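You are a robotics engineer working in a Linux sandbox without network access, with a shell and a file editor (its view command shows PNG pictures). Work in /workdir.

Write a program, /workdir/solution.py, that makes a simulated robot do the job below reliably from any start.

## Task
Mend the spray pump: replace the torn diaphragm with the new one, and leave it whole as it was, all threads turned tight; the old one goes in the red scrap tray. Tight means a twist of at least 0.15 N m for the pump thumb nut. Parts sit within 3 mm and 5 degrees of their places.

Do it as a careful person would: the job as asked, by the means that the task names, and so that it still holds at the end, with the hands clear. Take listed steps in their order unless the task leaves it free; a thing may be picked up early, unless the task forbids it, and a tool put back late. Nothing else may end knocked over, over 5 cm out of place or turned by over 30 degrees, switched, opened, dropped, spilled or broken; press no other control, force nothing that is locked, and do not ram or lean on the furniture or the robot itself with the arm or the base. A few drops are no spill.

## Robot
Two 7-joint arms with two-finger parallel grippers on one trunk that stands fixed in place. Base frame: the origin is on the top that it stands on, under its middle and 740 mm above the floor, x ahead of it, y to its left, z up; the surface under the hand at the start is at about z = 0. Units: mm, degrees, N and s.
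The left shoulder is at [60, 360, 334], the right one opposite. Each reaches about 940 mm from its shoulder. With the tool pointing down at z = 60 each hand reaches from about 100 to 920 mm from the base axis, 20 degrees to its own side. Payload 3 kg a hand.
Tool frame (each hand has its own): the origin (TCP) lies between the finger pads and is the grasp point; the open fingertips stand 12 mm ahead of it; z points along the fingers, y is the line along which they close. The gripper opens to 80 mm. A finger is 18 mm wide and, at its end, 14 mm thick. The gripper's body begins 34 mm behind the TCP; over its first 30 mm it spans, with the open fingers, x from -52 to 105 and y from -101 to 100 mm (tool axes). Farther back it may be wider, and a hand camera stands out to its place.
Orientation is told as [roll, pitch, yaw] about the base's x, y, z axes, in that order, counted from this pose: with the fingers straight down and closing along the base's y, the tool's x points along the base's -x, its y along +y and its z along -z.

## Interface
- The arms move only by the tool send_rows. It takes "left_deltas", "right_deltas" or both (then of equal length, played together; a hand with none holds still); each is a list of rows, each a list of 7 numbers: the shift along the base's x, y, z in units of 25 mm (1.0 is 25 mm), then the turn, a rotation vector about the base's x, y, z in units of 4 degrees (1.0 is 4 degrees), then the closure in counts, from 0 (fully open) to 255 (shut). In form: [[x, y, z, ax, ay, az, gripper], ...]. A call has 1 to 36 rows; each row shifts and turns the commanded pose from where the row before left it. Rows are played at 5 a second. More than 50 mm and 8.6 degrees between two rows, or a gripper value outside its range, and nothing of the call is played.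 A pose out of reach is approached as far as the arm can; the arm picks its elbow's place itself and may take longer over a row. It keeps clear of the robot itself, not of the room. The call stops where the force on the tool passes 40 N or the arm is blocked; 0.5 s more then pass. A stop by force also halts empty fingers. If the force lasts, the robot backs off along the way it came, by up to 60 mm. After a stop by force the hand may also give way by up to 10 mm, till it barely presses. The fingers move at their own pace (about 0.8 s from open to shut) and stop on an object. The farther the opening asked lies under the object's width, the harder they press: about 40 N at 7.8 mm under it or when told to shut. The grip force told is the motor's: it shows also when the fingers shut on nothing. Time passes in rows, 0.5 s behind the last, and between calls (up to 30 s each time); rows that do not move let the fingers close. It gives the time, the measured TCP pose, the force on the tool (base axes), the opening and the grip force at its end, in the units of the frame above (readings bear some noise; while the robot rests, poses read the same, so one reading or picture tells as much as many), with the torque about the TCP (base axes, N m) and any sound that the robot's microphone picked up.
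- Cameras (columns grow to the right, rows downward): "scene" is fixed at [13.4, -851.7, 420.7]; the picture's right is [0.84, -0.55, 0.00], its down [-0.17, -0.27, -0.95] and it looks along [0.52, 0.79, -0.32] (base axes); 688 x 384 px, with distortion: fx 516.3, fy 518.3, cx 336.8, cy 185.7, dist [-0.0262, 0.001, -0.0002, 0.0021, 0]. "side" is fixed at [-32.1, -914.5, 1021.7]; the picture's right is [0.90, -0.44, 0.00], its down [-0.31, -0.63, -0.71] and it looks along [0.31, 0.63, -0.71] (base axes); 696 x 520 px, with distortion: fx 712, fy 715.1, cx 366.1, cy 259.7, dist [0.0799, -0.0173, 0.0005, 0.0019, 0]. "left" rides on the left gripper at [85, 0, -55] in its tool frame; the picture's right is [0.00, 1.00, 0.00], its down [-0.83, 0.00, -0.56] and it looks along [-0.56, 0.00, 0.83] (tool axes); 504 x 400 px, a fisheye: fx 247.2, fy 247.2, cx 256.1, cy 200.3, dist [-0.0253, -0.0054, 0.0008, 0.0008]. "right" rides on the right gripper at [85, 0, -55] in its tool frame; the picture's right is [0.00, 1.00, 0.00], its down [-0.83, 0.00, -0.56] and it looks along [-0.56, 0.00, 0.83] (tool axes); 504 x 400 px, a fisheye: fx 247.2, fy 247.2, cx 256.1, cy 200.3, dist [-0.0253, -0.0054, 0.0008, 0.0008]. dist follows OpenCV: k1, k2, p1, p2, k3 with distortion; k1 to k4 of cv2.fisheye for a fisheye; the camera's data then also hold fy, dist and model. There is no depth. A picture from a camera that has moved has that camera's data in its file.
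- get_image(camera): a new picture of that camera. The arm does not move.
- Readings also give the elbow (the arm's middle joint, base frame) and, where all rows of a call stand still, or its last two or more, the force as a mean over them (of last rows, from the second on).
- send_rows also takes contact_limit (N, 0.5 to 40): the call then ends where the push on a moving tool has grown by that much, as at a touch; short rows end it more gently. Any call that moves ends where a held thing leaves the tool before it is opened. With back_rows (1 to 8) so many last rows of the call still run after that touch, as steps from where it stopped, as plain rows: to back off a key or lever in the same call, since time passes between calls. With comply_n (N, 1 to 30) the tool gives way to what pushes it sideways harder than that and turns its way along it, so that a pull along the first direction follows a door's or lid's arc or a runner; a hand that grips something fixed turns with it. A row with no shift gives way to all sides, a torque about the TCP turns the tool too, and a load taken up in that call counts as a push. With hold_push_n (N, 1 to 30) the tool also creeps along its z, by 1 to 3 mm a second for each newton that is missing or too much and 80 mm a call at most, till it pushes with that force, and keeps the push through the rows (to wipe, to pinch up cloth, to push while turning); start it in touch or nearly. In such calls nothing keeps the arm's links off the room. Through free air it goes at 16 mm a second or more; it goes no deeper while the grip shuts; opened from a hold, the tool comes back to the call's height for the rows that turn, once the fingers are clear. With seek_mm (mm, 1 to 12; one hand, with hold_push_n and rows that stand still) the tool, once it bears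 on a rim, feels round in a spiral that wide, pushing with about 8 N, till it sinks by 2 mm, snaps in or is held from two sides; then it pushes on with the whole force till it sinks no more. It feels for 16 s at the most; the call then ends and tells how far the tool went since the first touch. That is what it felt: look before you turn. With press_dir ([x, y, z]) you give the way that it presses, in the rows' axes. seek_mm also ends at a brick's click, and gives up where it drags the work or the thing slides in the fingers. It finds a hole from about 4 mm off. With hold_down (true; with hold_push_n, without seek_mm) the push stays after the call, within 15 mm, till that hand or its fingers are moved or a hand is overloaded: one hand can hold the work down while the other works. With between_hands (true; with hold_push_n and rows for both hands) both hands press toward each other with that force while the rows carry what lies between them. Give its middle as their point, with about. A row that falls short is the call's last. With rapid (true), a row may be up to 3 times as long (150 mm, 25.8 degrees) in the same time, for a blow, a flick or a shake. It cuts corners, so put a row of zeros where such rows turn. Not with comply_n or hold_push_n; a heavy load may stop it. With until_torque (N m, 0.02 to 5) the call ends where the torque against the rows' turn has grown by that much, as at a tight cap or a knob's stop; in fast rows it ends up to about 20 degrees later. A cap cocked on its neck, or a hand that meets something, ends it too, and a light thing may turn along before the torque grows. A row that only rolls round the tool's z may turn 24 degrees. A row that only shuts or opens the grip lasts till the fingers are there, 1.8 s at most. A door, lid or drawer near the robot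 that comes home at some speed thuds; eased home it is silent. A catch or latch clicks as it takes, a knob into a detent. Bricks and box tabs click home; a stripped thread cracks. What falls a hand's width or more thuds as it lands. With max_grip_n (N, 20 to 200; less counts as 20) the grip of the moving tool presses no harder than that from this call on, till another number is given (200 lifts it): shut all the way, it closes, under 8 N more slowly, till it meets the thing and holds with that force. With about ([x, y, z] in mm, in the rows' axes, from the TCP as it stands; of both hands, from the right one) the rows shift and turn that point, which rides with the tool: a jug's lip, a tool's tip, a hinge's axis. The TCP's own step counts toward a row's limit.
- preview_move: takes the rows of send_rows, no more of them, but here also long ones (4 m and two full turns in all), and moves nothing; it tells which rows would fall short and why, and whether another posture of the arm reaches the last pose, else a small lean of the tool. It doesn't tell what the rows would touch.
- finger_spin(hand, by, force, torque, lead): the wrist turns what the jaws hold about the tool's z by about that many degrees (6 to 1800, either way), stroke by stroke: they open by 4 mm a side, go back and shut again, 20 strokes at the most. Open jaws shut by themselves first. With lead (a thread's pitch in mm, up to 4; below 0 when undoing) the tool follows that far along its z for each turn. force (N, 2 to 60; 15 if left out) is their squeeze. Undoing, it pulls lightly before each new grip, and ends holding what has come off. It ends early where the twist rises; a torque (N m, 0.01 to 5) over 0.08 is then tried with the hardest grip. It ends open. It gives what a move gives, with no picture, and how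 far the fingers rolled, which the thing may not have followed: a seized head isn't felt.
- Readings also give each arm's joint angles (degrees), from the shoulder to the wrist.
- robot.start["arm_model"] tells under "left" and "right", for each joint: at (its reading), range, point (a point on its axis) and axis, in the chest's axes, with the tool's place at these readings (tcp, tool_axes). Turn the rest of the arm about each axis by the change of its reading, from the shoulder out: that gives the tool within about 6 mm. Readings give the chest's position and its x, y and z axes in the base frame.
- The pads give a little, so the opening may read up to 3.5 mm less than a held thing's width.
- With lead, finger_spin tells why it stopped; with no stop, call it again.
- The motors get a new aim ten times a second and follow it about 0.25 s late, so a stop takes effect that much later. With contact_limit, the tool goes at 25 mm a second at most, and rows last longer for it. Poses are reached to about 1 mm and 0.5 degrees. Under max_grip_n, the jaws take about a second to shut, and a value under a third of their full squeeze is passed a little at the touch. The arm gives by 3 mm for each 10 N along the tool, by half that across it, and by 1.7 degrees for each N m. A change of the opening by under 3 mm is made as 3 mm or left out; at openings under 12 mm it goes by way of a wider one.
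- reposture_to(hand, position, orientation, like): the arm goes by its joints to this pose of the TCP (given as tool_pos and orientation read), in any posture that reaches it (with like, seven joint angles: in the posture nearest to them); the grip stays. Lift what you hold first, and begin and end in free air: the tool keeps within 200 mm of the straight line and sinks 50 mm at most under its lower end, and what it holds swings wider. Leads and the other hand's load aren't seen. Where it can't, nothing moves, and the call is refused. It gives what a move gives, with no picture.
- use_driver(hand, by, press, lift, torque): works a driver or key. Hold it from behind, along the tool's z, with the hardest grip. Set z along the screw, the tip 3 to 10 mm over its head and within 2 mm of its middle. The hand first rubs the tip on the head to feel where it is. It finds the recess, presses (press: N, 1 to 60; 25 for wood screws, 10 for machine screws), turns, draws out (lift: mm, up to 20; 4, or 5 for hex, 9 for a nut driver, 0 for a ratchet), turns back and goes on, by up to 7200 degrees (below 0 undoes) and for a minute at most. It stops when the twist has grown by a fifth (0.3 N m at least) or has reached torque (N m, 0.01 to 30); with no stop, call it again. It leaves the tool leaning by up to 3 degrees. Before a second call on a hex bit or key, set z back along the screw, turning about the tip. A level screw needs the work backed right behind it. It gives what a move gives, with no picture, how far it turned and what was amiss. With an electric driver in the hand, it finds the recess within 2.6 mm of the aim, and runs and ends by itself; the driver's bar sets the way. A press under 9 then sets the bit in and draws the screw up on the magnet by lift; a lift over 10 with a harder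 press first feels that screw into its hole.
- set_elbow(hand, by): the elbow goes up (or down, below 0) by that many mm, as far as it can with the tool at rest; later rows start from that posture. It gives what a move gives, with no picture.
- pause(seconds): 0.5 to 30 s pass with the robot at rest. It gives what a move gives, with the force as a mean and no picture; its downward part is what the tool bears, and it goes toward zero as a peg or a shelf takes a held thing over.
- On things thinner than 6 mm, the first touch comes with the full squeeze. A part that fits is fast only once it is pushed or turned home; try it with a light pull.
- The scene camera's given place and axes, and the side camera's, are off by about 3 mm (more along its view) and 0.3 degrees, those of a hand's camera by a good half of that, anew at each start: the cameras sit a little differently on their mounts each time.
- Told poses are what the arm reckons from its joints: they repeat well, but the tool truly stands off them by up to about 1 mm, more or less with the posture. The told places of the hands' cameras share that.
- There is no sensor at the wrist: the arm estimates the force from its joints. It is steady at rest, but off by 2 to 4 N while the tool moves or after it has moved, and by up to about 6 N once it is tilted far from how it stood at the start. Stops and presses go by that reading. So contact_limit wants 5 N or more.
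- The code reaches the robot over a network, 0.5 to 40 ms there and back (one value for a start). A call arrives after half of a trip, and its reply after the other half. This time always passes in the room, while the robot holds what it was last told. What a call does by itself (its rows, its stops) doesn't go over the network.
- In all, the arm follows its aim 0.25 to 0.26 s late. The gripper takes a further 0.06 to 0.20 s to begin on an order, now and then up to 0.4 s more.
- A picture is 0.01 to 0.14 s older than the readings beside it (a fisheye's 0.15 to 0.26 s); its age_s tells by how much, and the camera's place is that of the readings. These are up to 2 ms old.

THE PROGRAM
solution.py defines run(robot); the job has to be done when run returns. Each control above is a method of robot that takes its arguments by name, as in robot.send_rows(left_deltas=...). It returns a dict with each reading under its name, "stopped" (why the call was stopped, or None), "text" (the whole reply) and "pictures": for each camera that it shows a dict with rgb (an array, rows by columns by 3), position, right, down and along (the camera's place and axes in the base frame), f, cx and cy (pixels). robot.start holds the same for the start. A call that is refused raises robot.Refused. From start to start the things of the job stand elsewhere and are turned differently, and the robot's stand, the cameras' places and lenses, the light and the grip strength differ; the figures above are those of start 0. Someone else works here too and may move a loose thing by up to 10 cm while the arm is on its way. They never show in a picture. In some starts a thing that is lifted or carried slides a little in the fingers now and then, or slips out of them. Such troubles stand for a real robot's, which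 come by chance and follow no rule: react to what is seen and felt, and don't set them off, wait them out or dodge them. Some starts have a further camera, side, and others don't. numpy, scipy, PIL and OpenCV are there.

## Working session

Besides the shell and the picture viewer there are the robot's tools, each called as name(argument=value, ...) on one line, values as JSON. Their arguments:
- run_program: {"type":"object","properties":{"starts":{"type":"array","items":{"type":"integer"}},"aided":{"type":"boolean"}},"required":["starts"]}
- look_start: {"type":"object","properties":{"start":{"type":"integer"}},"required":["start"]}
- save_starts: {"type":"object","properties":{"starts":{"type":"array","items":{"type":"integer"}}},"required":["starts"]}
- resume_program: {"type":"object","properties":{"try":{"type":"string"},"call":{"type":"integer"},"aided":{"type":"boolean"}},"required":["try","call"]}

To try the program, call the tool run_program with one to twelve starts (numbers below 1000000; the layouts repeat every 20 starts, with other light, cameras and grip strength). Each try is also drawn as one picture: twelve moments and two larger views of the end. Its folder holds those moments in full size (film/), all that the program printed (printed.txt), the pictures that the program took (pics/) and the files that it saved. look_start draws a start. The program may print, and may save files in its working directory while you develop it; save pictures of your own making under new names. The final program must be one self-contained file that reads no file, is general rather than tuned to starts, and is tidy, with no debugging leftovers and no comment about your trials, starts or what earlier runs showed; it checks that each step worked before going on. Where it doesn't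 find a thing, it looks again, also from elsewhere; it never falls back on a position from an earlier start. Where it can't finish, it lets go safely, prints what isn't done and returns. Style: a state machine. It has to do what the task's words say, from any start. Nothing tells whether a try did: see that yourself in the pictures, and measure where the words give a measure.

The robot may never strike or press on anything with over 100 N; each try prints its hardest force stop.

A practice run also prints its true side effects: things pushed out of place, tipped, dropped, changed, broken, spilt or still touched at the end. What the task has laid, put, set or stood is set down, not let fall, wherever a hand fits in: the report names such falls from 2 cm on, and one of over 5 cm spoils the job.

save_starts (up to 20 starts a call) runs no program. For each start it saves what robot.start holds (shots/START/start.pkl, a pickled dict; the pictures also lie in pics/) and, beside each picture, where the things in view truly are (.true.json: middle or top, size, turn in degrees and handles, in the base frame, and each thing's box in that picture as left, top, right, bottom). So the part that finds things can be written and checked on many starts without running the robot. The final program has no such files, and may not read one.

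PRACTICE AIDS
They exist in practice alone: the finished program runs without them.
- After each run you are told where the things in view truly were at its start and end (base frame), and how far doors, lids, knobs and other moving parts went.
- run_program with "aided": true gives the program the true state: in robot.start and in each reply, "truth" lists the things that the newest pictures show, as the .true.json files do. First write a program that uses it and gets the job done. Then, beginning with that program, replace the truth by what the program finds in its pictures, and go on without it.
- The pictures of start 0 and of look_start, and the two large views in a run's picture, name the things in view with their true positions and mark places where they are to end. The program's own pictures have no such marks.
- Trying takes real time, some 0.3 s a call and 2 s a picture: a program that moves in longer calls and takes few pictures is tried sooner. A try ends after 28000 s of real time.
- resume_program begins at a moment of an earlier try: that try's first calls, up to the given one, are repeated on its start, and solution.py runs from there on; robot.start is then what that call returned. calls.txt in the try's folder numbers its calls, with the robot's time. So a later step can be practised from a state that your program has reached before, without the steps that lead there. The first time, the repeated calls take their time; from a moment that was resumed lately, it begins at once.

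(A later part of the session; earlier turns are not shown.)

```bash
cd /workdir/src; cat c_vision.py
```

```text
# ---------------------------------------------------------------------------- seeing

EVIDENCE = dict(red=(2, 0.5), orange=(4, 0.5), green=(4, 0.5), brown=(2, 0.5), blue=(2, 0.5), slate=(1.5, 0.5),
                black=(0.8, 0.4), white=(0.8, 0.35), paper=(2, 0.5), metal=(0, 0), hole=(0, 0))


def ramp(values, low, high):
    return np.clip((values - low) / (high - low), 0, 1)


class View:
    """One picture of a hand camera. The camera's mount (its pose on the tool) and its colour balance are
    taken from the picture unless they are given."""

    def __init__(self, picture, tool, opening, balance=None, mount=None):
        self.lens = picture
        self.tool, self.fingers = tool, fingers(round(opening))
        if mount is None:
            axes = Rotation.from_matrix(np.c_[picture["right"], picture["down"], picture["along"]]).as_matrix()
            mount = inverse(tool) @ pose(picture["position"], axes)
        self.mount = mount
        self.height, self.width = picture["rgb"].shape[:2]
        raw = picture["rgb"].astype(np.float32)
        if balance is None:
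            ratios = np.median((raw / (raw[..., 1:2] + 0.01))[self.open_field & (raw[..., 1] > 40)], 0)
            balance = 1 / ratios
        self.balance = balance
        self.rgb = raw * balance.astype(np.float32)

    @property
    def camera(self):
        return self.tool @ self.mount

    @property
    def eye(self):
        return self.camera[:3, 3]

    def pixels(self, local):
        """Where points given in the camera's axes appear."""
        lens, k = self.lens, self.lens["dist"]
        across = np.hypot(local[..., 0], local[..., 1]) + 1e-9
        angle = np.arctan2(across, local[..., 2])
        square = np.minimum(angle * angle, 2.5)
        scale = angle * (1 + square * (k[0] + square * (k[1] + square * (k[2] + square * k[3])))) / across
        return np.stack([lens["cx"] + lens["f"] * scale * local[..., 0],
                         lens["cy"] + lens["fy"] * scale * local[..., 1]], -1)

    def project(self, points):
        return self.pixels(apply(inverse(self.camera), points))

    def rays(self, pixels):
        """The directions, in the base frame, in which these pixels look."""
        lens, k = self.lens, self.lens["dist"]
        flat = (np.asarray(pixels, float) - (lens["cx"], lens["cy"])) / (lens["f"], lens["fy"])
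        bent = angle = np.linalg.norm(flat, axis=-1, keepdims=True)
        for _ in range(5):
            square = angle * angle
            angle = bent / (1 + square * (k[0] + square * (k[1] + square * (k[2] + square * k[3]))))
        return np.concatenate([unit(flat) * np.sin(angle), np.cos(angle)], -1) @ self.camera[:3, :3].T

    def ground(self, pixels, z=0.0):
        """Where these pixels look at the level z."""
        rays = self.rays(pixels)
        return self.eye + rays * (z - self.eye[2]) / np.minimum(rays[..., 2:], -1e-3)

    def outline_mask(self, prisms):
        """The pixels that these prisms cover."""
        rays = 2000 * self.rays(self.grid[1::3, 1::3])
        mask = np.zeros(rays.shape[:2], bool)
        for prism in prisms:
            mask |= prism.blocks(self.eye, rays)
        mask = cv2.resize(mask.astype(np.uint8), (self.width, self.height), interpolation=cv2.INTER_NEAREST)
        return cv2.dilate(mask, np.ones((3, 3))) > 0

    @cached_property
    def grid(self):
        return np.indices((self.width, self.height)).T

    @cached_property
    def field(self):
        """The pixels inside the lens's circle that the gripper's body leaves free."""
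        rays = self.rays(self.grid) @ self.tool[:3, :3]
        inside = np.linalg.norm(self.grid - (self.lens["cx"], self.lens["cy"]), axis=-1) < 0.48 * self.width
        inside[[0, -1]] = inside[:, [0, -1]] = False
        return inside & (rays[..., 2] > -0.37 * rays[..., 0])

    @cached_property
    def open_field(self):
        covered = cv2.dilate(self.outline_mask(self.fingers.at(self.tool)).astype(np.uint8), np.ones((5, 5)))
        return self.field & (covered == 0)

    @cached_property
    def features(self):
        """Red and blue against green, and the brightness against the table's, all as logarithms."""
        logs = np.log(cv2.GaussianBlur(self.rgb, (0, 0), 0.7) + 5)
        red, blue, light = logs[..., 0] - logs[..., 1], logs[..., 2] - logs[..., 1], logs.mean(-1)
        x, y = np.moveaxis(self.grid / (self.width, self.height) - 0.5, -1, 0)
        terms = np.stack([np.ones_like(x), x, y, x * x, x * y, y * y], -1)
        grey = self.open_field & (np.hypot(red, blue) < 0.07) & (self.grid % 4 == 0).all(-1)
        samples, weights = light[grey], np.zeros(6)
        weights[0] = np.median(samples) if len(samples) else np.median(light)
        for width in (0.35, 0.25, 0.18, 0.18):
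            near = terms[grey][np.abs(samples - terms[grey] @ weights) < width]
            misfit = samples[np.abs(samples - terms[grey] @ weights) < width] - near @ weights
            weights += np.linalg.solve(near.T @ near + np.eye(6), near.T @ misfit)
        return red, blue, light - (terms @ weights).astype(np.float32)

    @cached_property
    def colours(self):
        """For each colour of the things, how well every pixel matches it, from 0 to 1."""
        red, blue, light = self.features
        strength, hue = np.hypot(red, blue), np.degrees(np.arctan2(blue, red))

        def tint(centre, width, low, high):
            return ramp(np.abs(wrap(hue - centre)), width + 5, width - 5) * ramp(strength, low, high)
        grey = ramp(strength, 0.22, 0.12)
        paper = ramp(strength, 0.25, 0.15) * ramp(cv2.blur(red - blue, (5, 5)) + 0.2 * light, 0.03, 0.11)
        printed = cv2.morphologyEx(paper, cv2.MORPH_CLOSE, np.ones((61, 61), np.uint8))
        half = np.full_like(light, 0.5)
        return dict(red=tint(-2, 26, 0.25, 0.5), orange=tint(-43, 14, 0.4, 0.6), green=tint(-140, 25, 0.2, 0.4),
                    brown=tint(-62, 22, 0.12, 0.22) * ramp(strength, 0.8, 0.6), blue=tint(158, 22, 0.25, 0.4),
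                    slate=tint(155, 35, 0.05, 0.12) * ramp(strength, 0.5, 0.35),
                    black=grey * ramp(light, -0.15, -0.55), white=grey * ramp(light, -0.05, 0.25),
                    paper=np.maximum(paper, 0.6 * printed), metal=half * grey, hole=half)

    def evidence(self, colour, ignored):
        """How much each pixel speaks for (above 0) or against a thing of that colour."""
        weight, doubt = EVIDENCE[colour]
        return (weight * (self.colours[colour] - doubt) * (self.open_field & ~ignored)).astype(np.float32)

    @staticmethod
    def sample(image, pixels):
        flat = pixels.reshape(-1, pixels.shape[-2], 2).astype(np.float32)
        values = cv2.remap(image, flat[..., 0], flat[..., 1], cv2.INTER_LINEAR)
        return values.reshape(pixels.shape[:-1] + image.shape[2:])


def edge_matches(shape, frame, view, reach, blockers=()):
    """Where the picture shows the shape's edges: its points, their normals in the picture, the pixels found,
    and how many points were looked for."""
    rows, colours, is_mark = shape.edges
    sight = apply(inverse(frame), view.eye) - rows[:, 0]
    facing = np.einsum("nkj,nj->nk", rows[:, 2:], unit(sight))
    keep = np.where(is_mark, facing[:, 0] > 0.25, facing[:, 0] * facing[:, 1] < 0)
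    rows, colours, is_mark, sight = rows[keep], colours[keep], is_mark[keep], sight[keep]
    outward = np.where(is_mark[:, None], rows[:, 3], rows[:, 2] + rows[:, 3])
    beside = rows[:, 0] + 0.8 * outward
    keep = ~shape.hides(rows[:, 0], sight)
    keep &= is_mark | ~(shape.hides(beside, sight) | shape.hides(beside, -sight) & (colours == "black"))
    points = apply(frame, rows[:, 0])
    for other, place in (*blockers, (view.fingers, view.tool)):
        local = apply(inverse(place), points)
        keep &= ~other.hides(local, apply(inverse(place), view.eye) - local)
    pixels = view.project(points)
    keep &= view.sample(view.field.astype(np.float32), pixels[None])[0] > 0.99 if len(points) else False
    rows, colours, outward, pixels = rows[keep], colours[keep], outward[keep], pixels[keep]
    if not len(rows):
        return np.zeros((0, 3)), np.zeros((0, 2)), np.zeros((0, 2)), 0
    along = unit(view.project(apply(frame, rows[:, 0] + 0.1 * rows[:, 1])) - pixels)
    normals = np.c_[along[:, 1], -along[:, 0]]
    normals *= np.sign(((view.project(apply(frame, rows[:, 0] + 0.1 * outward)) - pixels) * normals).sum(1))[:, None]

    steps = np.arange(-reach - 2, reach + 2.1, 0.5)
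    lines = pixels[:, None] + steps[:, None] * normals[:, None]
    profile = np.mean([view.sample(view.rgb, lines + side * along[:, None]) for side in (-1, 0, 1)], 0)
    change = profile[:, 6:-2] - profile[:, 2:-6]
    slope = np.linalg.norm(profile[:, 5:-3] - profile[:, 3:-5] + change / 2, axis=-1)
    likely = np.ones_like(slope)
    for colour in set(colours):
        own = colours == colour
        if colour in ("black", "hole"):
            likely[own] = np.where(change[own].sum(-1) > 0, 1, 0.3)
        elif colour == "white":
            likely[own] = np.where(change[own].sum(-1) < 0, 1, 0.5)
        elif colour != "metal":
            match = view.sample(view.colours[colour], lines[own])
            likely[own] = np.clip(match[:, :-8] - match[:, 8:], 0.02, 1)
    steps = steps[4:-4]
    peak = np.zeros_like(slope, bool)
    peak[:, 1:-1] = (slope[:, 1:-1] > slope[:, :-2]) & (slope[:, 1:-1] >= slope[:, 2:])
    merit = peak * np.sqrt(slope) * likely * np.exp(-0.5 * (steps / (0.7 * reach)) ** 2)
    best, each = merit.argmax(1).clip(1, len(steps) - 2), np.arange(len(rows))
    before, at, after = (slope[each, best + k] for k in (-1, 0, 1))
    offsets = steps[best] + 0.25 * (before - after) / np.minimum(before - 2 * at + after, -1e-6)
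    found = (merit[each, best] > 0) & (at * likely[each, best] > 8)
    return rows[found, 0], normals[found], (pixels + offsets[:, None] * normals)[found], len(rows)


class Matcher:
    """Rates poses of a shape by the colours that some views show there; known things are left out."""

    def __init__(self, shape, views, known=()):
        self.shape, self.views = shape, views
        self.points, colours, self.shown = shape.skin
        self.colours, self.layer = np.unique(colours, return_inverse=True)
        self.ignored = [view.outline_mask([prism for other, frame in known for prism in other.at(frame)])
                        for view in views]
        self.atlases = [np.vstack([view.evidence(colour, ignored) for colour in self.colours])
                        for view, ignored in zip(views, self.ignored)]

    def scores(self, frames, atlases=None):
        total = np.zeros(len(frames))
        for view, atlas in zip(self.views, atlases or self.atlases):
            for first in range(0, len(frames), 400):
                local = (inverse(view.camera) @ frames[first:first + 400]).astype(np.float32)
                points = self.points.astype(np.float32) @ local[:, :3, :3].transpose(0, 2, 1) + local[:, None, :3, 3]
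                eyes = -np.einsum("mji,mj->mi", local[:, :3, :3], local[:, :3, 3]) - self.shape.middle
                areas = self.shown[(eyes @ SIGHTS.T).argmax(1)] / np.maximum((points * points).sum(-1), 1600)
                pixels = np.clip(view.pixels(points), 0, (view.width - 1, view.height - 1))
                pixels[..., 1] += self.layer * view.height
                total[first:first + 400] += (view.sample(atlas, pixels) * areas).sum(1) * view.lens["f"] ** 2
        return total

    def quality(self, frame):
        """The pose's score as a share of the best that it could have."""
        ideal = [np.vstack([(view.open_field & ~ignored) * np.float32(EVIDENCE[colour][0] * (1 - EVIDENCE[colour][1]))
                            for colour in self.colours]) for view, ignored in zip(self.views, self.ignored)]
        return self.scores(frame[None])[0] / max(self.scores(frame[None], ideal)[0], 40)

    def seeds(self, colours, heights):
        """Points at these heights behind the larger patches of these colours."""
        found = []
        for view, ignored in zip(self.views, self.ignored):
            patches = (sum(view.colours[colour] for colour in colours) > 0.5) & view.open_field & ~ignored
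            _, _, stats, centres = cv2.connectedComponentsWithStats(patches.astype(np.uint8))
            for k in 1 + np.argsort(-stats[1:, cv2.CC_STAT_AREA])[:12]:
                if stats[k, cv2.CC_STAT_AREA] >= 8:
                    found += [view.ground(centres[k], z) for z in heights]
        found = np.array(found).reshape(-1, 3)
        return found[np.linalg.norm(found[:, :2], axis=1) < 1000]

    def climb(self, frames, spread, axes=np.eye(3), rivals=6, rounds=10):
        """Improve the best of these poses by ever smaller random changes along the given axes."""
        random = np.random.default_rng(0)
        scores, leaders = self.scores(frames), []
        for k in np.argsort(-scores):
            if all(np.abs(apply(frames[k] - frames[j], self.shape.corners)).max() > 0.6 * self.shape.radius
                   for j in leaders):
                leaders.append(k)
            if len(leaders) == rivals:
                break
        best, middle = frames[leaders], np.r_[self.shape.middle, 1]
        for k in range(rounds):
            trials = np.repeat(best, 40, 0)
            six = random.normal(size=(len(trials), 6)) * spread * 0.12 ** (k / rounds)
            six[::40] = 0
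            centres = (trials @ middle)[:, :3] + six[:, :3] @ axes.T
            trials[:, :3, :3] = turn(six[:, 3:] @ axes.T) @ trials[:, :3, :3]
            trials[:, :3, 3] = centres - trials[:, :3, :3] @ middle[:3]
            lowest = (trials[:, 2, :3] @ self.shape.corners.T).min(1) + trials[:, 2, 3]
            trials[:, 2, 3] -= np.minimum(lowest, 0)
            scores = self.scores(trials).reshape(-1, 40)
            best = trials[np.arange(len(best)) * 40 + scores.argmax(1)]
        return best[np.argsort(-scores.max(1))]


def fit_edges(shape, frame, views, spread, axes=None, blockers=(), mount_spread=None):
    """Lay the shape's edges on those in the views. The pose may change by about spread, along and about the
    given axes; with mount_spread the views' mount is fitted too. Gives the pose and the share of edge points
    that agree with it."""
    axes = frame if axes is None else axes
    spread = np.r_[spread, [] if mount_spread is None else mount_spread]
    change, agreeing, mount = np.zeros(len(spread)), 0.0, views[0].mount

    def place(values):
        if mount_spread is not None:
            for view in views:
                view.mount = nudged(mount, values[6:])
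        return nudged(axes, values[:6]) @ inverse(axes) @ frame

    for reach in (6, 4, 3, 2.5, 2.5):
        matches = [edge_matches(shape, place(change), view, reach, blockers) for view in views]
        if sum(len(match[0]) for match in matches) < 10:
            return frame, 0.0

        def misses(values):
            placed = place(values)
            return np.concatenate([((view.project(apply(placed, points)) - pixels) * normals).sum(1)
                                   for view, (points, normals, pixels, _) in zip(views, matches)])
        start = misses(change)
        slopes = np.array([misses(change + step) - start for step in np.eye(len(change)) * 1e-3]).T * 1e3
        step = np.zeros(len(change))
        for _ in range(5):
            weights = 0.5 / (1 + ((start + slopes @ step) / (0.25 * reach)) ** 2)
            step = np.linalg.solve(slopes.T @ (slopes * weights[:, None]) + np.diag(spread ** -2.0),
                                   -slopes.T @ (weights * start) - change / spread ** 2)
        change = change + step
        agreeing = (np.abs(misses(change)) < 1).sum() / sum(match[3] for match in matches)
    return place(change), agreeing


LEVEL = np.array([8, 8, 0.5, 0.3, 0.3, 10])
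SEATED = np.array([2, 2, 3, 3, 3, 3.0])
ANYHOW = np.array([8, 8, 8, 15, 15, 15.0])
GRIPPED = np.array([4, 0.7, 4, 2, 8, 4])


def best_fit(shape, frames, views, spread, axes=None, blockers=()):
    """The best edge fit from these poses; the first stands unless another is clearly better."""
    fits = [fit_edges(shape, frame, views, spread, axes, blockers) for frame in frames]
    if not fits:
        return None, 0.0
    return fits[np.argmax([agreeing + 0.03 * (k == 0) for k, (_, agreeing) in enumerate(fits)])]


def find_level(matcher, colours, blockers=(), z=0.0, frames=None):
    """Where the matcher's shape stands upright at the level z, and how well its edges agree there."""
    shape = matcher.shape
    if frames is None:
        frames = [level(*seed[:2], z, yaw) for seed in matcher.seeds(colours, [z + shape.middle[2]])
                  for yaw in range(0, 360, 15)]
    if not len(frames):
        return None, 0.0
    step = 0.2 * shape.radius
    rivals = matcher.climb(np.array(frames), np.array([step, step, 0, 0, 0, 10]))
    rivals = [frame for frame in rivals if matcher.quality(frame) > 0.15][:4]
    return best_fit(shape, rivals, matcher.views, LEVEL, blockers=blockers)


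def find_anyhow(matcher, colours, blockers, may_rest):
    """Where the matcher's shape lies in whatever way, and how well its edges agree there."""
    shape, views = matcher.shape, matcher.views
    seeds = matcher.seeds(colours, np.arange(5, 90, 8))
    if not len(seeds):
        return None, 0.0
    support = np.zeros(len(seeds))
    for view, ignored in zip(views, matcher.ignored):
        size = max(3, round(0.5 * shape.radius * view.lens["f"] / view.eye[2]))
        patch = cv2.blur(np.max([view.evidence(colour, ignored) for colour in colours], 0), (size, size))
        support += view.sample(patch, view.project(seeds)[None])[0]
    centres = []
    for seed in seeds[np.argsort(-support + 0.002 * seeds[:, 2])]:
        if len(centres) < 8 and all(np.linalg.norm(seed - other) > 0.35 * shape.radius for other in centres):
            centres.append(seed)
    ups = np.vstack([UP, (0.01, 0, -1), directions(40)])
    turns = [turn(swing(UP, up)) @ turn(UP * yaw) for up in ups for yaw in range(0, 360, 30)]
    frames = np.array([pose(centre - rotation @ shape.middle, rotation) for centre in centres for rotation in turns])
    spread = np.r_[np.full(3, 0.17 * shape.radius), 14, 14, 14]
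    rivals = matcher.climb(frames, spread, rivals=14, rounds=16)
    flipped = [nudged(frame, np.r_[0, 0, 0, 180 * axis], shape.middle) for frame in rivals[:5] for axis in np.eye(3)]
    rivals = matcher.climb(np.array([*rivals, *flipped]), spread / 2, rivals=20)
    fits = [fit_edges(shape, fit_edges(shape, frame, views, ANYHOW, blockers=blockers)[0], views, ANYHOW,
                      blockers=blockers) for frame in rivals[:8]]
    fits = [(frame, agreeing) for frame, agreeing in fits if may_rest(frame) and matcher.quality(frame) > 0.1]
    if not fits:
        return None, 0.0
    scores = matcher.scores(np.array([frame for frame, _ in fits]))
    return fits[np.argmax(scores / scores.max() + [agreeing for _, agreeing in fits])]
```

```bash
cd /workdir/src; cat d_hand.py e_bench.py
```

```text
# ---------------------------------------------------------------------------- moving

GRIP_FORCE = 40


class Setback(Exception):
    """A step did not work out."""


def tool_pose(place, yaw, lean=(0, 0, 0)):
    """The tool pointing down, turned by yaw and then leaned by a rotation vector."""
    return pose(place, turn(lean) @ turn(UP * yaw) @ DOWN)


def backed(tool, distance):
    return shifted(tool, -distance * tool[:3, 2])


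class Hand:
    """One arm. Its aim is held as seven numbers: place, lean and a yaw that runs on as the wrist does."""

    def __init__(self, robot, name):
        self.robot, self.name, self.side = robot, name, 1 if name == "left" else -1
        self.shoulder = np.array([60.0, 360.0 * self.side, 334.0])
        self.reading, self.closure = robot.start, 0.0
        self.aim_at_reading()

    @property
    def measured(self):
        rotation = Rotation.from_euler("xyz", self.reading[self.name + "_orientation"], degrees=True).as_matrix()
        return pose(self.reading[self.name + "_tool_pos"], rotation @ DOWN)

    @property
    def opening(self):
        return self.reading[self.name + "_opening"]

    @property
    def tool(self):
        return self.frame(self.aim)

    @staticmethod
    def frame(numbers):
        return tool_pose(numbers[:3], numbers[6], numbers[3:6])

    def easy_yaw(self, place):
        """The yaw that leaves the wrist in the middle of its range there."""
        return heading(np.asarray(place)[:2] - self.shoulder[:2]) - 45 * self.side

    def numbers(self, tool, roll=0.0):
        lean = swing(UP, -tool[:3, 2])
        near = self.easy_yaw(tool[:3, 3]) + roll
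        return np.r_[tool[:3, 3], lean, near + wrap(heading(turn(-lean) @ -tool[:3, 0]) - near)]

    def twist(self, tool):
        """How far this pose takes the wrist from the middle of its range."""
        return abs(self.numbers(tool)[6] - self.easy_yaw(tool[:3, 3]))

    def knuckle(self, tool):
        """About where the wrist's middle is at this pose."""
        inward = unit((self.shoulder - tool[:3, 3] + 207 * tool[:3, 2]) * (1, 1, 0))
        return tool[:3, 3] - 207 * tool[:3, 2] + 88 * turn(swing(UP, -tool[:3, 2])) @ inward

    def may_reach(self, tool, spare=0.0):
        span = np.linalg.norm(self.knuckle(tool) - self.shoulder)
        return 210 + spare < span < 712 - spare and self.twist(tool) < 135 - spare / 2

    def aim_at_reading(self):
        self.aim = self.numbers(self.measured, self.side * (self.reading[self.name + "_joint angles"][6] + 45))
        self.samples = 1

    def rows(self, start, end, count):
        rows, before = [], start
        for k in range(1, count + 1):
            after = start + (end - start) * k / count
            after[:3] = start[:3] + np.round(after[:3] - start[:3], 1)
            spin = Rotation.from_matrix(self.frame(after)[:3, :3] @ self.frame(before)[:3, :3].T)
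            rows.append([*map(float, (after - before)[:3] / 25), *map(float, spin.as_rotvec(degrees=True) / 4),
                         self.closure])
            before = after
        return rows

    def reaches(self, tools):
        """Whether the robot itself finds the way through these poses in reach."""
        points = [self.aim, *map(self.numbers, tools)]
        rows = [row for start, end in zip(points, points[1:])
                for row in self.rows(start, end, 1 + int(np.linalg.norm((end - start)[3:]) / 60))]
        try:
            return "fall short" not in self.robot.preview_move(**{self.name + "_deltas": rows})["text"]
        except self.robot.Refused:
            return False

    def send(self, rows, **limits):
        self.reading = self.robot.send_rows(**{self.name + "_deltas": rows}, **limits)
        return self.reading["stopped"] or ("out of reach" if "out of reach" in self.reading["text"] else None)

    def try_move(self, tool, step=30.0, **limits):
        """Go straight to a pose. Gives why the arm stopped short of it, or None."""
        end = self.numbers(tool)
        change = end - self.aim
        way, lean = np.linalg.norm(change[:3]), np.linalg.norm(change[3:6])
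        if way < 0.05 and lean + abs(change[6]) < 0.02:
            return None
        only_rolls = way < 1 and lean < 0.01 and np.linalg.norm(end[3:6]) < 0.5
        count = int(np.ceil(max(way / step, (lean + abs(change[6])) / (23.5 if only_rolls else 8))))
        rows = self.rows(self.aim, end, count)
        for first in range(0, count, 36):
            stopped = self.send(rows[first:first + 36], **limits)
            if stopped:
                if "as much as was asked" in stopped and lean + abs(change[6]) < 0.02:
                    along = change[:3] / way
                    self.aim[:3] += along * (along @ (self.measured[:3, 3] - self.aim[:3]))
                else:
                    self.aim_at_reading()
                return stopped
        self.aim = np.r_[self.aim[:3] + np.round(change[:3], 1), end[3:]]
        if way > 5 and not limits:
            self.correct_aim()
        return None

    def correct_aim(self):
        """Rows are relative, so the aim held here drifts from the robot's own: draw it toward the readings."""
        error = self.numbers(self.measured) - self.aim
        error[6] = wrap(error[6])
        astray = np.linalg.norm(error[:3]) > 2 or np.linalg.norm(error[3:]) > 1.2
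        self.samples = 1 if astray else min(self.samples + 1, 10)
        self.aim += error / self.samples

    def move(self, tool, step=30.0, **limits):
        stopped = self.try_move(tool, step, **limits)
        if stopped:
            raise Setback("the arm stopped: " + stopped)

    def jaws(self, opening):
        self.closure = float(np.clip((80 - opening) / 80 * 255, 0, 255))
        if self.send([[0.0] * 6 + [self.closure]], max_grip_n=GRIP_FORCE):
            self.aim_at_reading()

    def picture(self):
        """A picture and the pose that it shows: the camera lags, so the arm has to come to rest first."""
        self.reading = self.robot.pause(seconds=0.5)
        return self.robot.get_image(camera=self.name)["pictures"][self.name], self.measured, self.opening

    def spin(self, **how):
        """Turn what is between the jaws with the wrist. Gives how far it rolled, and why it stopped."""
        self.reading = self.robot.finger_spin(hand=self.name, **how)
        self.aim_at_reading()
        self.closure = float(np.clip((80 - self.opening) / 80 * 255, 0, 255))
        rolled = re.search(r"fingers rolled: *-?([\d.]+)", self.reading["text"])
        return float(rolled[1]) if rolled else 0.0, self.reading["stopped"] or ""


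# ---------------------------------------------------------------------------- what lies where

class Part:
    """A loose part. Its place is "pump", "table", "tray", "hand", "astray" (lying anyhow) or "lost".

    hold is the TCP of its usual grip and the width there. pinches are other ways to take it: a point,
    the closing axis (None for any across a round body) and the width. It looks the same after a turn by period.
    """

    def __init__(self, name, shape, colours, seat, period, hold, pinches, place="pump"):
        self.name, self.shape, self.colours, self.seat, self.period = name, shape, colours, seat, period
        self.hold, self.width = hold
        self.pinches, self.place = pinches, place
        self.pose = None
        self.strokes = 0
        self.proofs = 0
        self.sought = False

    @property
    def thing(self):
        return self.shape, self.pose


def make_parts():
    across, along = (0, 1, 0), (1, 0, 0)
    knob = (0, 0, 16.5), 14.6
    sheet = [((0, 0, 8.5), None, 14.6), *(((x, 0, 1.5), across, 54) for x in (0, -22, 22))]
    nuts = [Part("thumb nut", NUT, ["red"], level(x, 0, 63), 1, ((0, 0, 24.5), 21), [((0, 0, 22.2), None, 21)])
            for x in STUDS]
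    head = Part("pump head", HEAD, ["red", "black"], level(0, 0, 57), 360, ((27, 0, 14.2), 54),
                [((-27, 0, 3), across, 54), ((27, 0, 3), across, 54), ((0, 0, 13), along, 45)])
    valve = Part("valve plate", VALVE, ["orange", "green", "white"], level(0, 0, 45), 360, ((0, 0, 14.5), 54),
                 [*(((x, 0, 6), across, 54) for x in (0, -24, 24)), *(((0, y, 6), UP, 12) for y in (-19, 19))])
    torn = Part("torn diaphragm", TORN, ["brown"], level(0, 0, 42), 180, knob, sheet)
    new = Part("new diaphragm", NEW, ["blue"], level(0, 0, 42), 180, knob, sheet, "lost")
    return nuts, head, valve, torn, new


def wide(width):
    """The opening for going round something of this width."""
    return round(width + (12 if width > 40 else 18))


def off_route(points, start, end):
    """How far points lie from the straight way between two others."""
    share = np.clip((points - start) @ unit(end - start).T / max(np.linalg.norm(end - start), 1), 0, 1)
    return np.linalg.norm(points - start - share[..., None] * (end - start), axis=-1)


class Bench:
    """The things on the table as last seen, and the plans that follow from them."""

    def __init__(self, hand):
        self.hand = hand
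        self.nuts, self.head, self.valve, self.torn, self.new = make_parts()
        self.parts = [*self.nuts, self.head, self.valve, self.torn, self.new]
        self.pump = self.tray = self.leaflet = None
        self.held = self.grasp = None

    def things(self, without=None):
        fixed = [(BODY, self.pump), (TRAY_WALLS, self.tray), (LEAFLET, self.leaflet)]
        loose = [part.thing for part in self.parts if part is not without and part.place not in ("hand", "lost")]
        return [(shape, frame) for shape, frame in fixed + loose if frame is not None]

    def seat(self, part):
        return self.pump @ part.seat

    def room(self, tool, opening, things):
        """The least room round the hand at this pose."""
        least = 20.0
        for shape, frame in ((fingers(round(opening)), tool), (PALM, tool), (KNUCKLE, pose(self.hand.knuckle(tool)))):
            least = clearance(shape, frame, things, min(least, shape.lowest(frame) + 2))
            if least < 0:
                break
        return least

    def route(self, goal):
        """Up, across and down to the goal, no higher than it takes to pass over everything."""
        hand, things = self.hand, self.things()
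        start, end = hand.aim.copy(), hand.numbers(goal)
        way, angle = np.linalg.norm((end - start)[:2]), np.linalg.norm((end - start)[3:])
        if way < 4 and angle < 5:
            return [goal]
        height = min(start[2], end[2])
        if any(part.place == "lost" for part in self.parts):
            height = max(height, 130)
        for share in np.linspace(0, 1, 2 + int(way / 15 + angle / 12)):
            numbers = start + (end - start) * share
            while height < 400:
                numbers[2] = height
                tool = hand.frame(numbers)
                spare = self.room(tool, hand.opening, things) - 10
                if self.held:
                    carried = tool @ self.grasp
                    spare = min(spare, clearance(self.held.shape, carried, things, 10) - 5,
                                self.held.shape.lowest(carried) - 15)
                if spare >= 0:
                    break
                height += max(2, -spare)
        start[2], end[2] = max(start[2], height), max(end[2], height)
        return [hand.frame(start), hand.frame(end), goal]

    def first_workable(self, tools, opening, margin, without=None, above=None):
        """The first pose that leaves the hand room and that the arm reaches, coming in along the tool or from above."""
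        things = [*self.things(without), (STAND, np.eye(4))]

        def approach(tool):
            return backed(tool, 60) if above is None else shifted(tool, UP * above)
        roomy = (tool for tool in tools if self.hand.may_reach(tool)
                 and self.room(tool, opening, things) >= margin and self.room(approach(tool), opening, things) >= margin)
        return next((tool for tool in islice(roomy, 40) if self.hand.reaches([*self.route(approach(tool)), tool])), None)

    def usual_grip(self, part):
        """The grip from straight above that suits the work on the pump, or None."""
        yaw = heading(part.pose[:3, 0])
        if part.period == 360:
            way = 1 if self.hand.twist(self.pump @ pose(rotation=DOWN)) <= 90 else -1
            tools = [tool_pose(apply(part.pose, np.multiply(part.hold, (way, 1, 1))), yaw + 90 - 90 * way)]
        else:
            place = apply(part.pose, part.hold)
            yaws = ([yaw + turned + extra for extra in (0, -25, 25) for turned in (0, 180)] if part.period == 180
                    else self.hand.easy_yaw(place) + np.array([0, 30, -30, 60, -60, 90, -90, 120, -120]))
            tools = [tool_pose(place, each) for each in yaws]
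            tools.sort(key=lambda tool: self.hand.twist(tool) > 100)
        return self.first_workable(tools, wide(part.width), 2, part)

    def righted(self, grasp, slant):
        """The hand's turn that holds a part upright but for slant, toward the way it hangs in a plumb hand."""
        needed = swing(grasp[:3, 2], -UP)
        return pose(rotation=DOWN @ turn(unit(needed) * max(0, np.linalg.norm(needed) - slant)))

    def set_down(self, part, grasp, opening):
        """The hand's pose that sets a part on the table at the origin as upright as the hand can, and the slant left."""
        for slant in range(0, 185, 5):
            tool = self.righted(grasp, slant)
            middle = apply(tool @ grasp, part.shape.middle)
            tool = shifted(tool, -np.r_[middle[:2], part.shape.lowest(tool @ grasp)])
            if tilt(tool @ pose(rotation=DOWN)) < 80 and PALM.lowest(tool) > 5 and fingers(opening).lowest(tool) > -1:
                break
        return tool, slant

    def any_grip(self, part):
        """The grip, however slanted, after which the part can be set down most upright; and the width there."""
        choices = []
        for rank, (point, axis, width) in enumerate(part.pinches):
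            centre, own = apply(part.pose, point), part.pose[:3, 2]
            if axis is None:
                flat = unit(np.cross(own, UP + (1e-4, 0, 0)))
                axes = [turn(own * angle) @ flat for angle in range(0, 360, 15)]
            else:
                axes = [way * part.pose[:3, :3] @ axis for way in (1, -1)]
            for closing in axes:
                plumb = unit(closing * closing[2] - UP)
                for pitch in range(-45, 46, 5) if abs(closing[2]) < 0.7 else ():
                    forward = turn(closing * pitch) @ plumb
                    rotation = np.c_[np.cross(closing, forward), closing, forward]
                    for depth in (3, 6, 8.5, 11):
                        tool = pose(centre - depth * forward, rotation)
                        if (fingers(wide(width)).lowest(tool) > 0.8 and PALM.lowest(tool) > 5
                                and self.hand.may_reach(tool)):
                            slant = self.set_down(part, inverse(tool) @ part.pose, wide(width))[1]
                            askew = 90 - abs(90 - angle_between(forward, own))
                            cost = (3 * slant + 0.3 * angle_between(forward, -UP) + 0.3 * askew + 1.5 * depth + 3 * rank
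                                    + 40 * (part.period == 180 and width > 40) + 0.1 * self.hand.twist(tool))
                            choices.append((cost, tool, width))
        choices.sort(key=lambda choice: choice[0])
        things, previews = [*self.things(part), (STAND, np.eye(4))], 0
        for _, tool, width in choices:
            if previews < 40 and all(self.room(backed(tool, back), wide(width), things) >= 2
                                     and self.room(backed(tool, back), wide(width), [part.thing]) >= 1.5
                                     for back in (0, 10, 30, 60)):
                previews += 1
                if self.hand.reaches([*self.route(backed(tool, 60)), tool]):
                    return tool, width
        return None, None

    def shove(self, part):
        """A straight push with shut fingers that takes a part to a roomier place: its first and last pose."""
        shape, things = part.shape, [*self.things(part), (STAND, np.eye(4))]
        middle, tight = apply(part.pose, shape.middle), min(clearance(shape, part.pose, things), 0) - 1
        middle[2] = max(6.5, middle[2] - 4) + FINGERTIP
        choices = []
        for angle in range(0, 360, 15):
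            way = turn(UP * angle)[:, 0]
            for length in range(10, 121, 10):
                room = clearance(shape, shifted(part.pose, way * length), things, 35)
                if room < tight:
                    break
                if length >= 30:
                    awkward = not self.hand.may_reach(tool_pose(middle + way * length, self.hand.easy_yaw(middle)), 30)
                    choices.append((length - 5 * room + 100 * awkward, angle, length))
        tried = set()
        for _, angle, length in sorted(choices):
            way = turn(UP * angle)[:, 0]
            for yaw in () if angle in tried else range(angle, angle + 360, 90):
                behind = (tool_pose(middle - way * back, yaw) for back in range(10, 120, 3))
                start = next((tool for tool in behind if self.room(tool, 0, [part.thing]) >= 4
                              and self.room(shifted(tool, UP * 20), 0, [part.thing]) >= 4), None)
                if (start is not None
                        and all(self.room(shifted(start, way * far), 0, things) >= 1 for far in range(0, length + 5, 10))
                        and self.first_workable([start], 0, 1, above=40) is not None):
                    return start, shifted(start, way * (length + 4))
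            tried.add(angle)
        return None, None

    def parking(self, opening, chosen=None):
        """The hand's pose that sets the held part on a free spot near the pump, off the ways of the others;
        near the pose that was chosen before, if any."""
        part, things = self.held, [*self.things(), (STAND, np.eye(4))]
        tool, slant = self.set_down(part, self.grasp, opening)
        home = self.pump[:2, 3]
        spots = home + 15 * (np.indices((49, 49)).reshape(2, -1).T - 24)
        spots = spots[spots[:, 0] > 100]
        costs = np.linalg.norm(spots - home, axis=1)
        ends = [other.pose[:2, 3] for other in self.parts if other.place == "table"]
        for end in ends + [self.tray[:2, 3]] * (self.torn.place != "tray"):
            costs += 1.5 * np.maximum(0, 90 - off_route(spots, home, end))
        for end in ends:
            costs += 1.5 * np.maximum(0, 90 - np.array([off_route(end, home, spot) for spot in spots]))
        for shape, frame in things:
            if shape in (LEAFLET, STAND):
                costs += np.maximum(0, 150 - shape.distance(apply(inverse(frame), np.c_[spots, np.full(len(spots), 20)])))
        margin = 38 if slant < 20 else 60
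        if chosen is not None:
            costs, margin = 3 * np.linalg.norm(spots - (chosen @ self.grasp)[:2, 3], axis=1), margin - 8
        usual = heading(self.pump[:3, 0]) - heading((tool @ self.grasp)[:3, 0])
        turns = {usual + extra: 0.7 * abs(wrap(extra, part.period / 2))
                 + 0.1 * self.hand.twist(level(*home, 0, usual + extra) @ tool) for extra in range(-180, 180, 30)}
        choices = sorted((cost + effort, k, yaw) for k, cost in enumerate(costs) for yaw, effort in turns.items())

        def free(goal):
            return (self.hand.may_reach(goal, 40)
                    and clearance(part.shape, goal @ self.grasp, things, margin) >= margin
                    and all(self.room(each, opening + 10, things) >= 12
                            for each in (shifted(goal, UP * 12), backed(goal, 85))))
        goals = (level(*spots[k], 0, yaw) @ tool for _, k, yaw in choices)
        return self.first_workable(filter(free, goals), opening, 0, above=25)

    def tray_spot(self, opening, chosen=None):
        """The hand's pose that lays the held part in the tray; the hand leans if the tray is too near its shoulder."""
        shape, outward = self.held.shape, unit((self.tray[:3, 3] - self.hand.shoulder) * (1, 1, 0))
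        offsets = sorted(((x, y) for x in (0, -18, 18) for y in (0, -14, 14)), key=np.linalg.norm)
        tools = []
        for lean in (0, 6, 12, 18):
            for x, y in offsets:
                for yaw in (0, 180):
                    laid = self.tray @ level(x, y, 0, yaw)
                    laid[:3, :3] = turn(np.cross(UP, outward) * lean) @ laid[:3, :3]
                    laid[2, 3] += self.tray[2, 3] + TRAY_FLOOR - shape.lowest(laid)
                    tools.append(laid @ inverse(self.grasp))
        if chosen is None:
            tools.sort(key=lambda tool: not self.hand.may_reach(tool, 20))
        else:
            tools.sort(key=lambda tool: np.abs(apply(tool - chosen, PALM.corners)).max())
        return self.first_workable(tools, opening, -1, above=35)

    def viewpoints(self, spot, height, count):
        """Up to count poses from which the camera sees a spot from different sides."""
        hand, found = self.hand, []
        outward = spot[:2] - hand.shoulder[:2]
        place = np.r_[hand.shoulder[:2] + unit(outward) * np.clip(np.linalg.norm(outward), 330, 720), height]
        for roll in (0, -110, 110, -55, 55)[:count]:
            yaw = hand.easy_yaw(place) + roll
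            tools = (tool_pose(place + shift, yaw) for shift in (
                (0, 0, 0), (-50, 0, 20), (60, 30, 0), (0, 70, 0), (-60, 0, 120), (110, 80, 40)))
            found.append(self.first_workable(tools, 80, 15, above=0))
        return sorted((tool for tool in found if tool is not None), key=lambda tool: -hand.numbers(tool)[6])

    def is_seated(self, part, frame):
        """Whether this pose is the part's place on the pump; a nut may stand anywhere up its stud."""
        offset = inverse(self.seat(part)) @ frame
        high, slack = (9, 12) if part in self.nuts else (2.5, 3.5)
        return (np.linalg.norm(offset[:2, 3]) < 2.5 and -3 < offset[2, 3] < high and tilt(offset) < slack
                and abs(wrap(heading(offset[:3, 0]), part.period / 2)) < 4)

    def in_tray(self, part):
        corners = apply(inverse(self.tray) @ part.pose, part.shape.corners)
        return bool((np.abs(corners[:, :2]) < (83, 58)).all())

    def may_rest(self, part, frame):
        """Whether the part could lie like this: on something, and not inside anything."""
        solid = [(BLOCK, self.pump), (LEAFLET, self.leaflet), (STAND, np.eye(4))]
        height = part.shape.lowest(frame)
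        room = clearance(part.shape, frame, [thing for thing in solid if thing[1] is not None])
        borne = (min(height, clearance(part.shape, frame, self.things(part))) < 5
                 or height < 30 and sum(other.place == "lost" for other in self.parts) > 1)
        return min(height, room) > -4 and borne

    def matcher(self, part, views, off_pump=False):
        """A matcher for the part that overlooks known things of its colours, and the pump if told to."""
        known = [(LEAFLET, self.leaflet), (STAND, np.eye(4)), (BLOCK, self.pump if off_pump else None)]
        if "red" in part.colours:
            known += [(TRAY, self.tray), *(nut.thing for nut in self.nuts if nut is not part and nut.place != "lost")]
        return Matcher(part.shape, views, [thing for thing in known if thing[1] is not None])

    def see_seated(self, part, views):
        """Whether the views show the part on its seat; if so, that is noted."""
        seat = self.seat(part)
        starts = [shifted(seat, UP * z) for z in ((0, 3, 6) if part in self.nuts else (0,))]
        frame, agreeing = best_fit(part.shape, starts, views, SEATED, blockers=self.things(part))
        seated = agreeing > 0.5 and self.is_seated(part, frame) and self.matcher(part, views).quality(frame) > -0.2
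        if seated:
            part.pose, part.place = frame if part in self.nuts else seat, "pump"
        return seated

    def see_unmoved(self, part, views):
        """Whether the views show the part about where it was; if so, its pose is brought up to date."""
        spread = LEVEL if part.place != "astray" else np.array([1.5, 1.5, 1.5, 3, 3, 3])
        start = part.pose if part.place != "table" else level(*part.pose[:2, 3], 0, heading(part.pose[:3, 0]))
        frame, agreeing = fit_edges(part.shape, start, views, spread, blockers=self.things(part))
        unmoved = agreeing > (0.6 if part.place == "table" else 0.4)
        if unmoved:
            part.pose = frame
        return unmoved

    def see_level(self, part, views):
        """Whether the views show the part upright on the table; if so, that is noted."""
        frame, agreeing = find_level(self.matcher(part, views, True), part.colours, self.things(part))
        found = agreeing > 0.65 and tilt(frame) < 2.5 and abs(frame[2, 3]) < 3 and self.may_rest(part, frame)
        if found:
            part.pose, part.place = frame, "table"
        return found

    def see_anyhow(self, part, views):
        """Whether the views show the part at all; if so, that is noted."""
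        if self.see_seated(part, views):
            return True
        fits = [find_anyhow(self.matcher(part, views, off_pump), part.colours, self.things(part),
                            lambda each: self.may_rest(part, each)) for off_pump in {False, part is self.head}]
        frame, agreeing = max(fits, key=lambda fit: fit[1])
        seen = agreeing > 0.5
        if (not seen or tilt(frame) < 5 and abs(frame[2, 3]) < 3.5) and self.see_level(part, views):
            return True
        if seen:
            part.pose, part.place = frame, "astray"
        return seen
```

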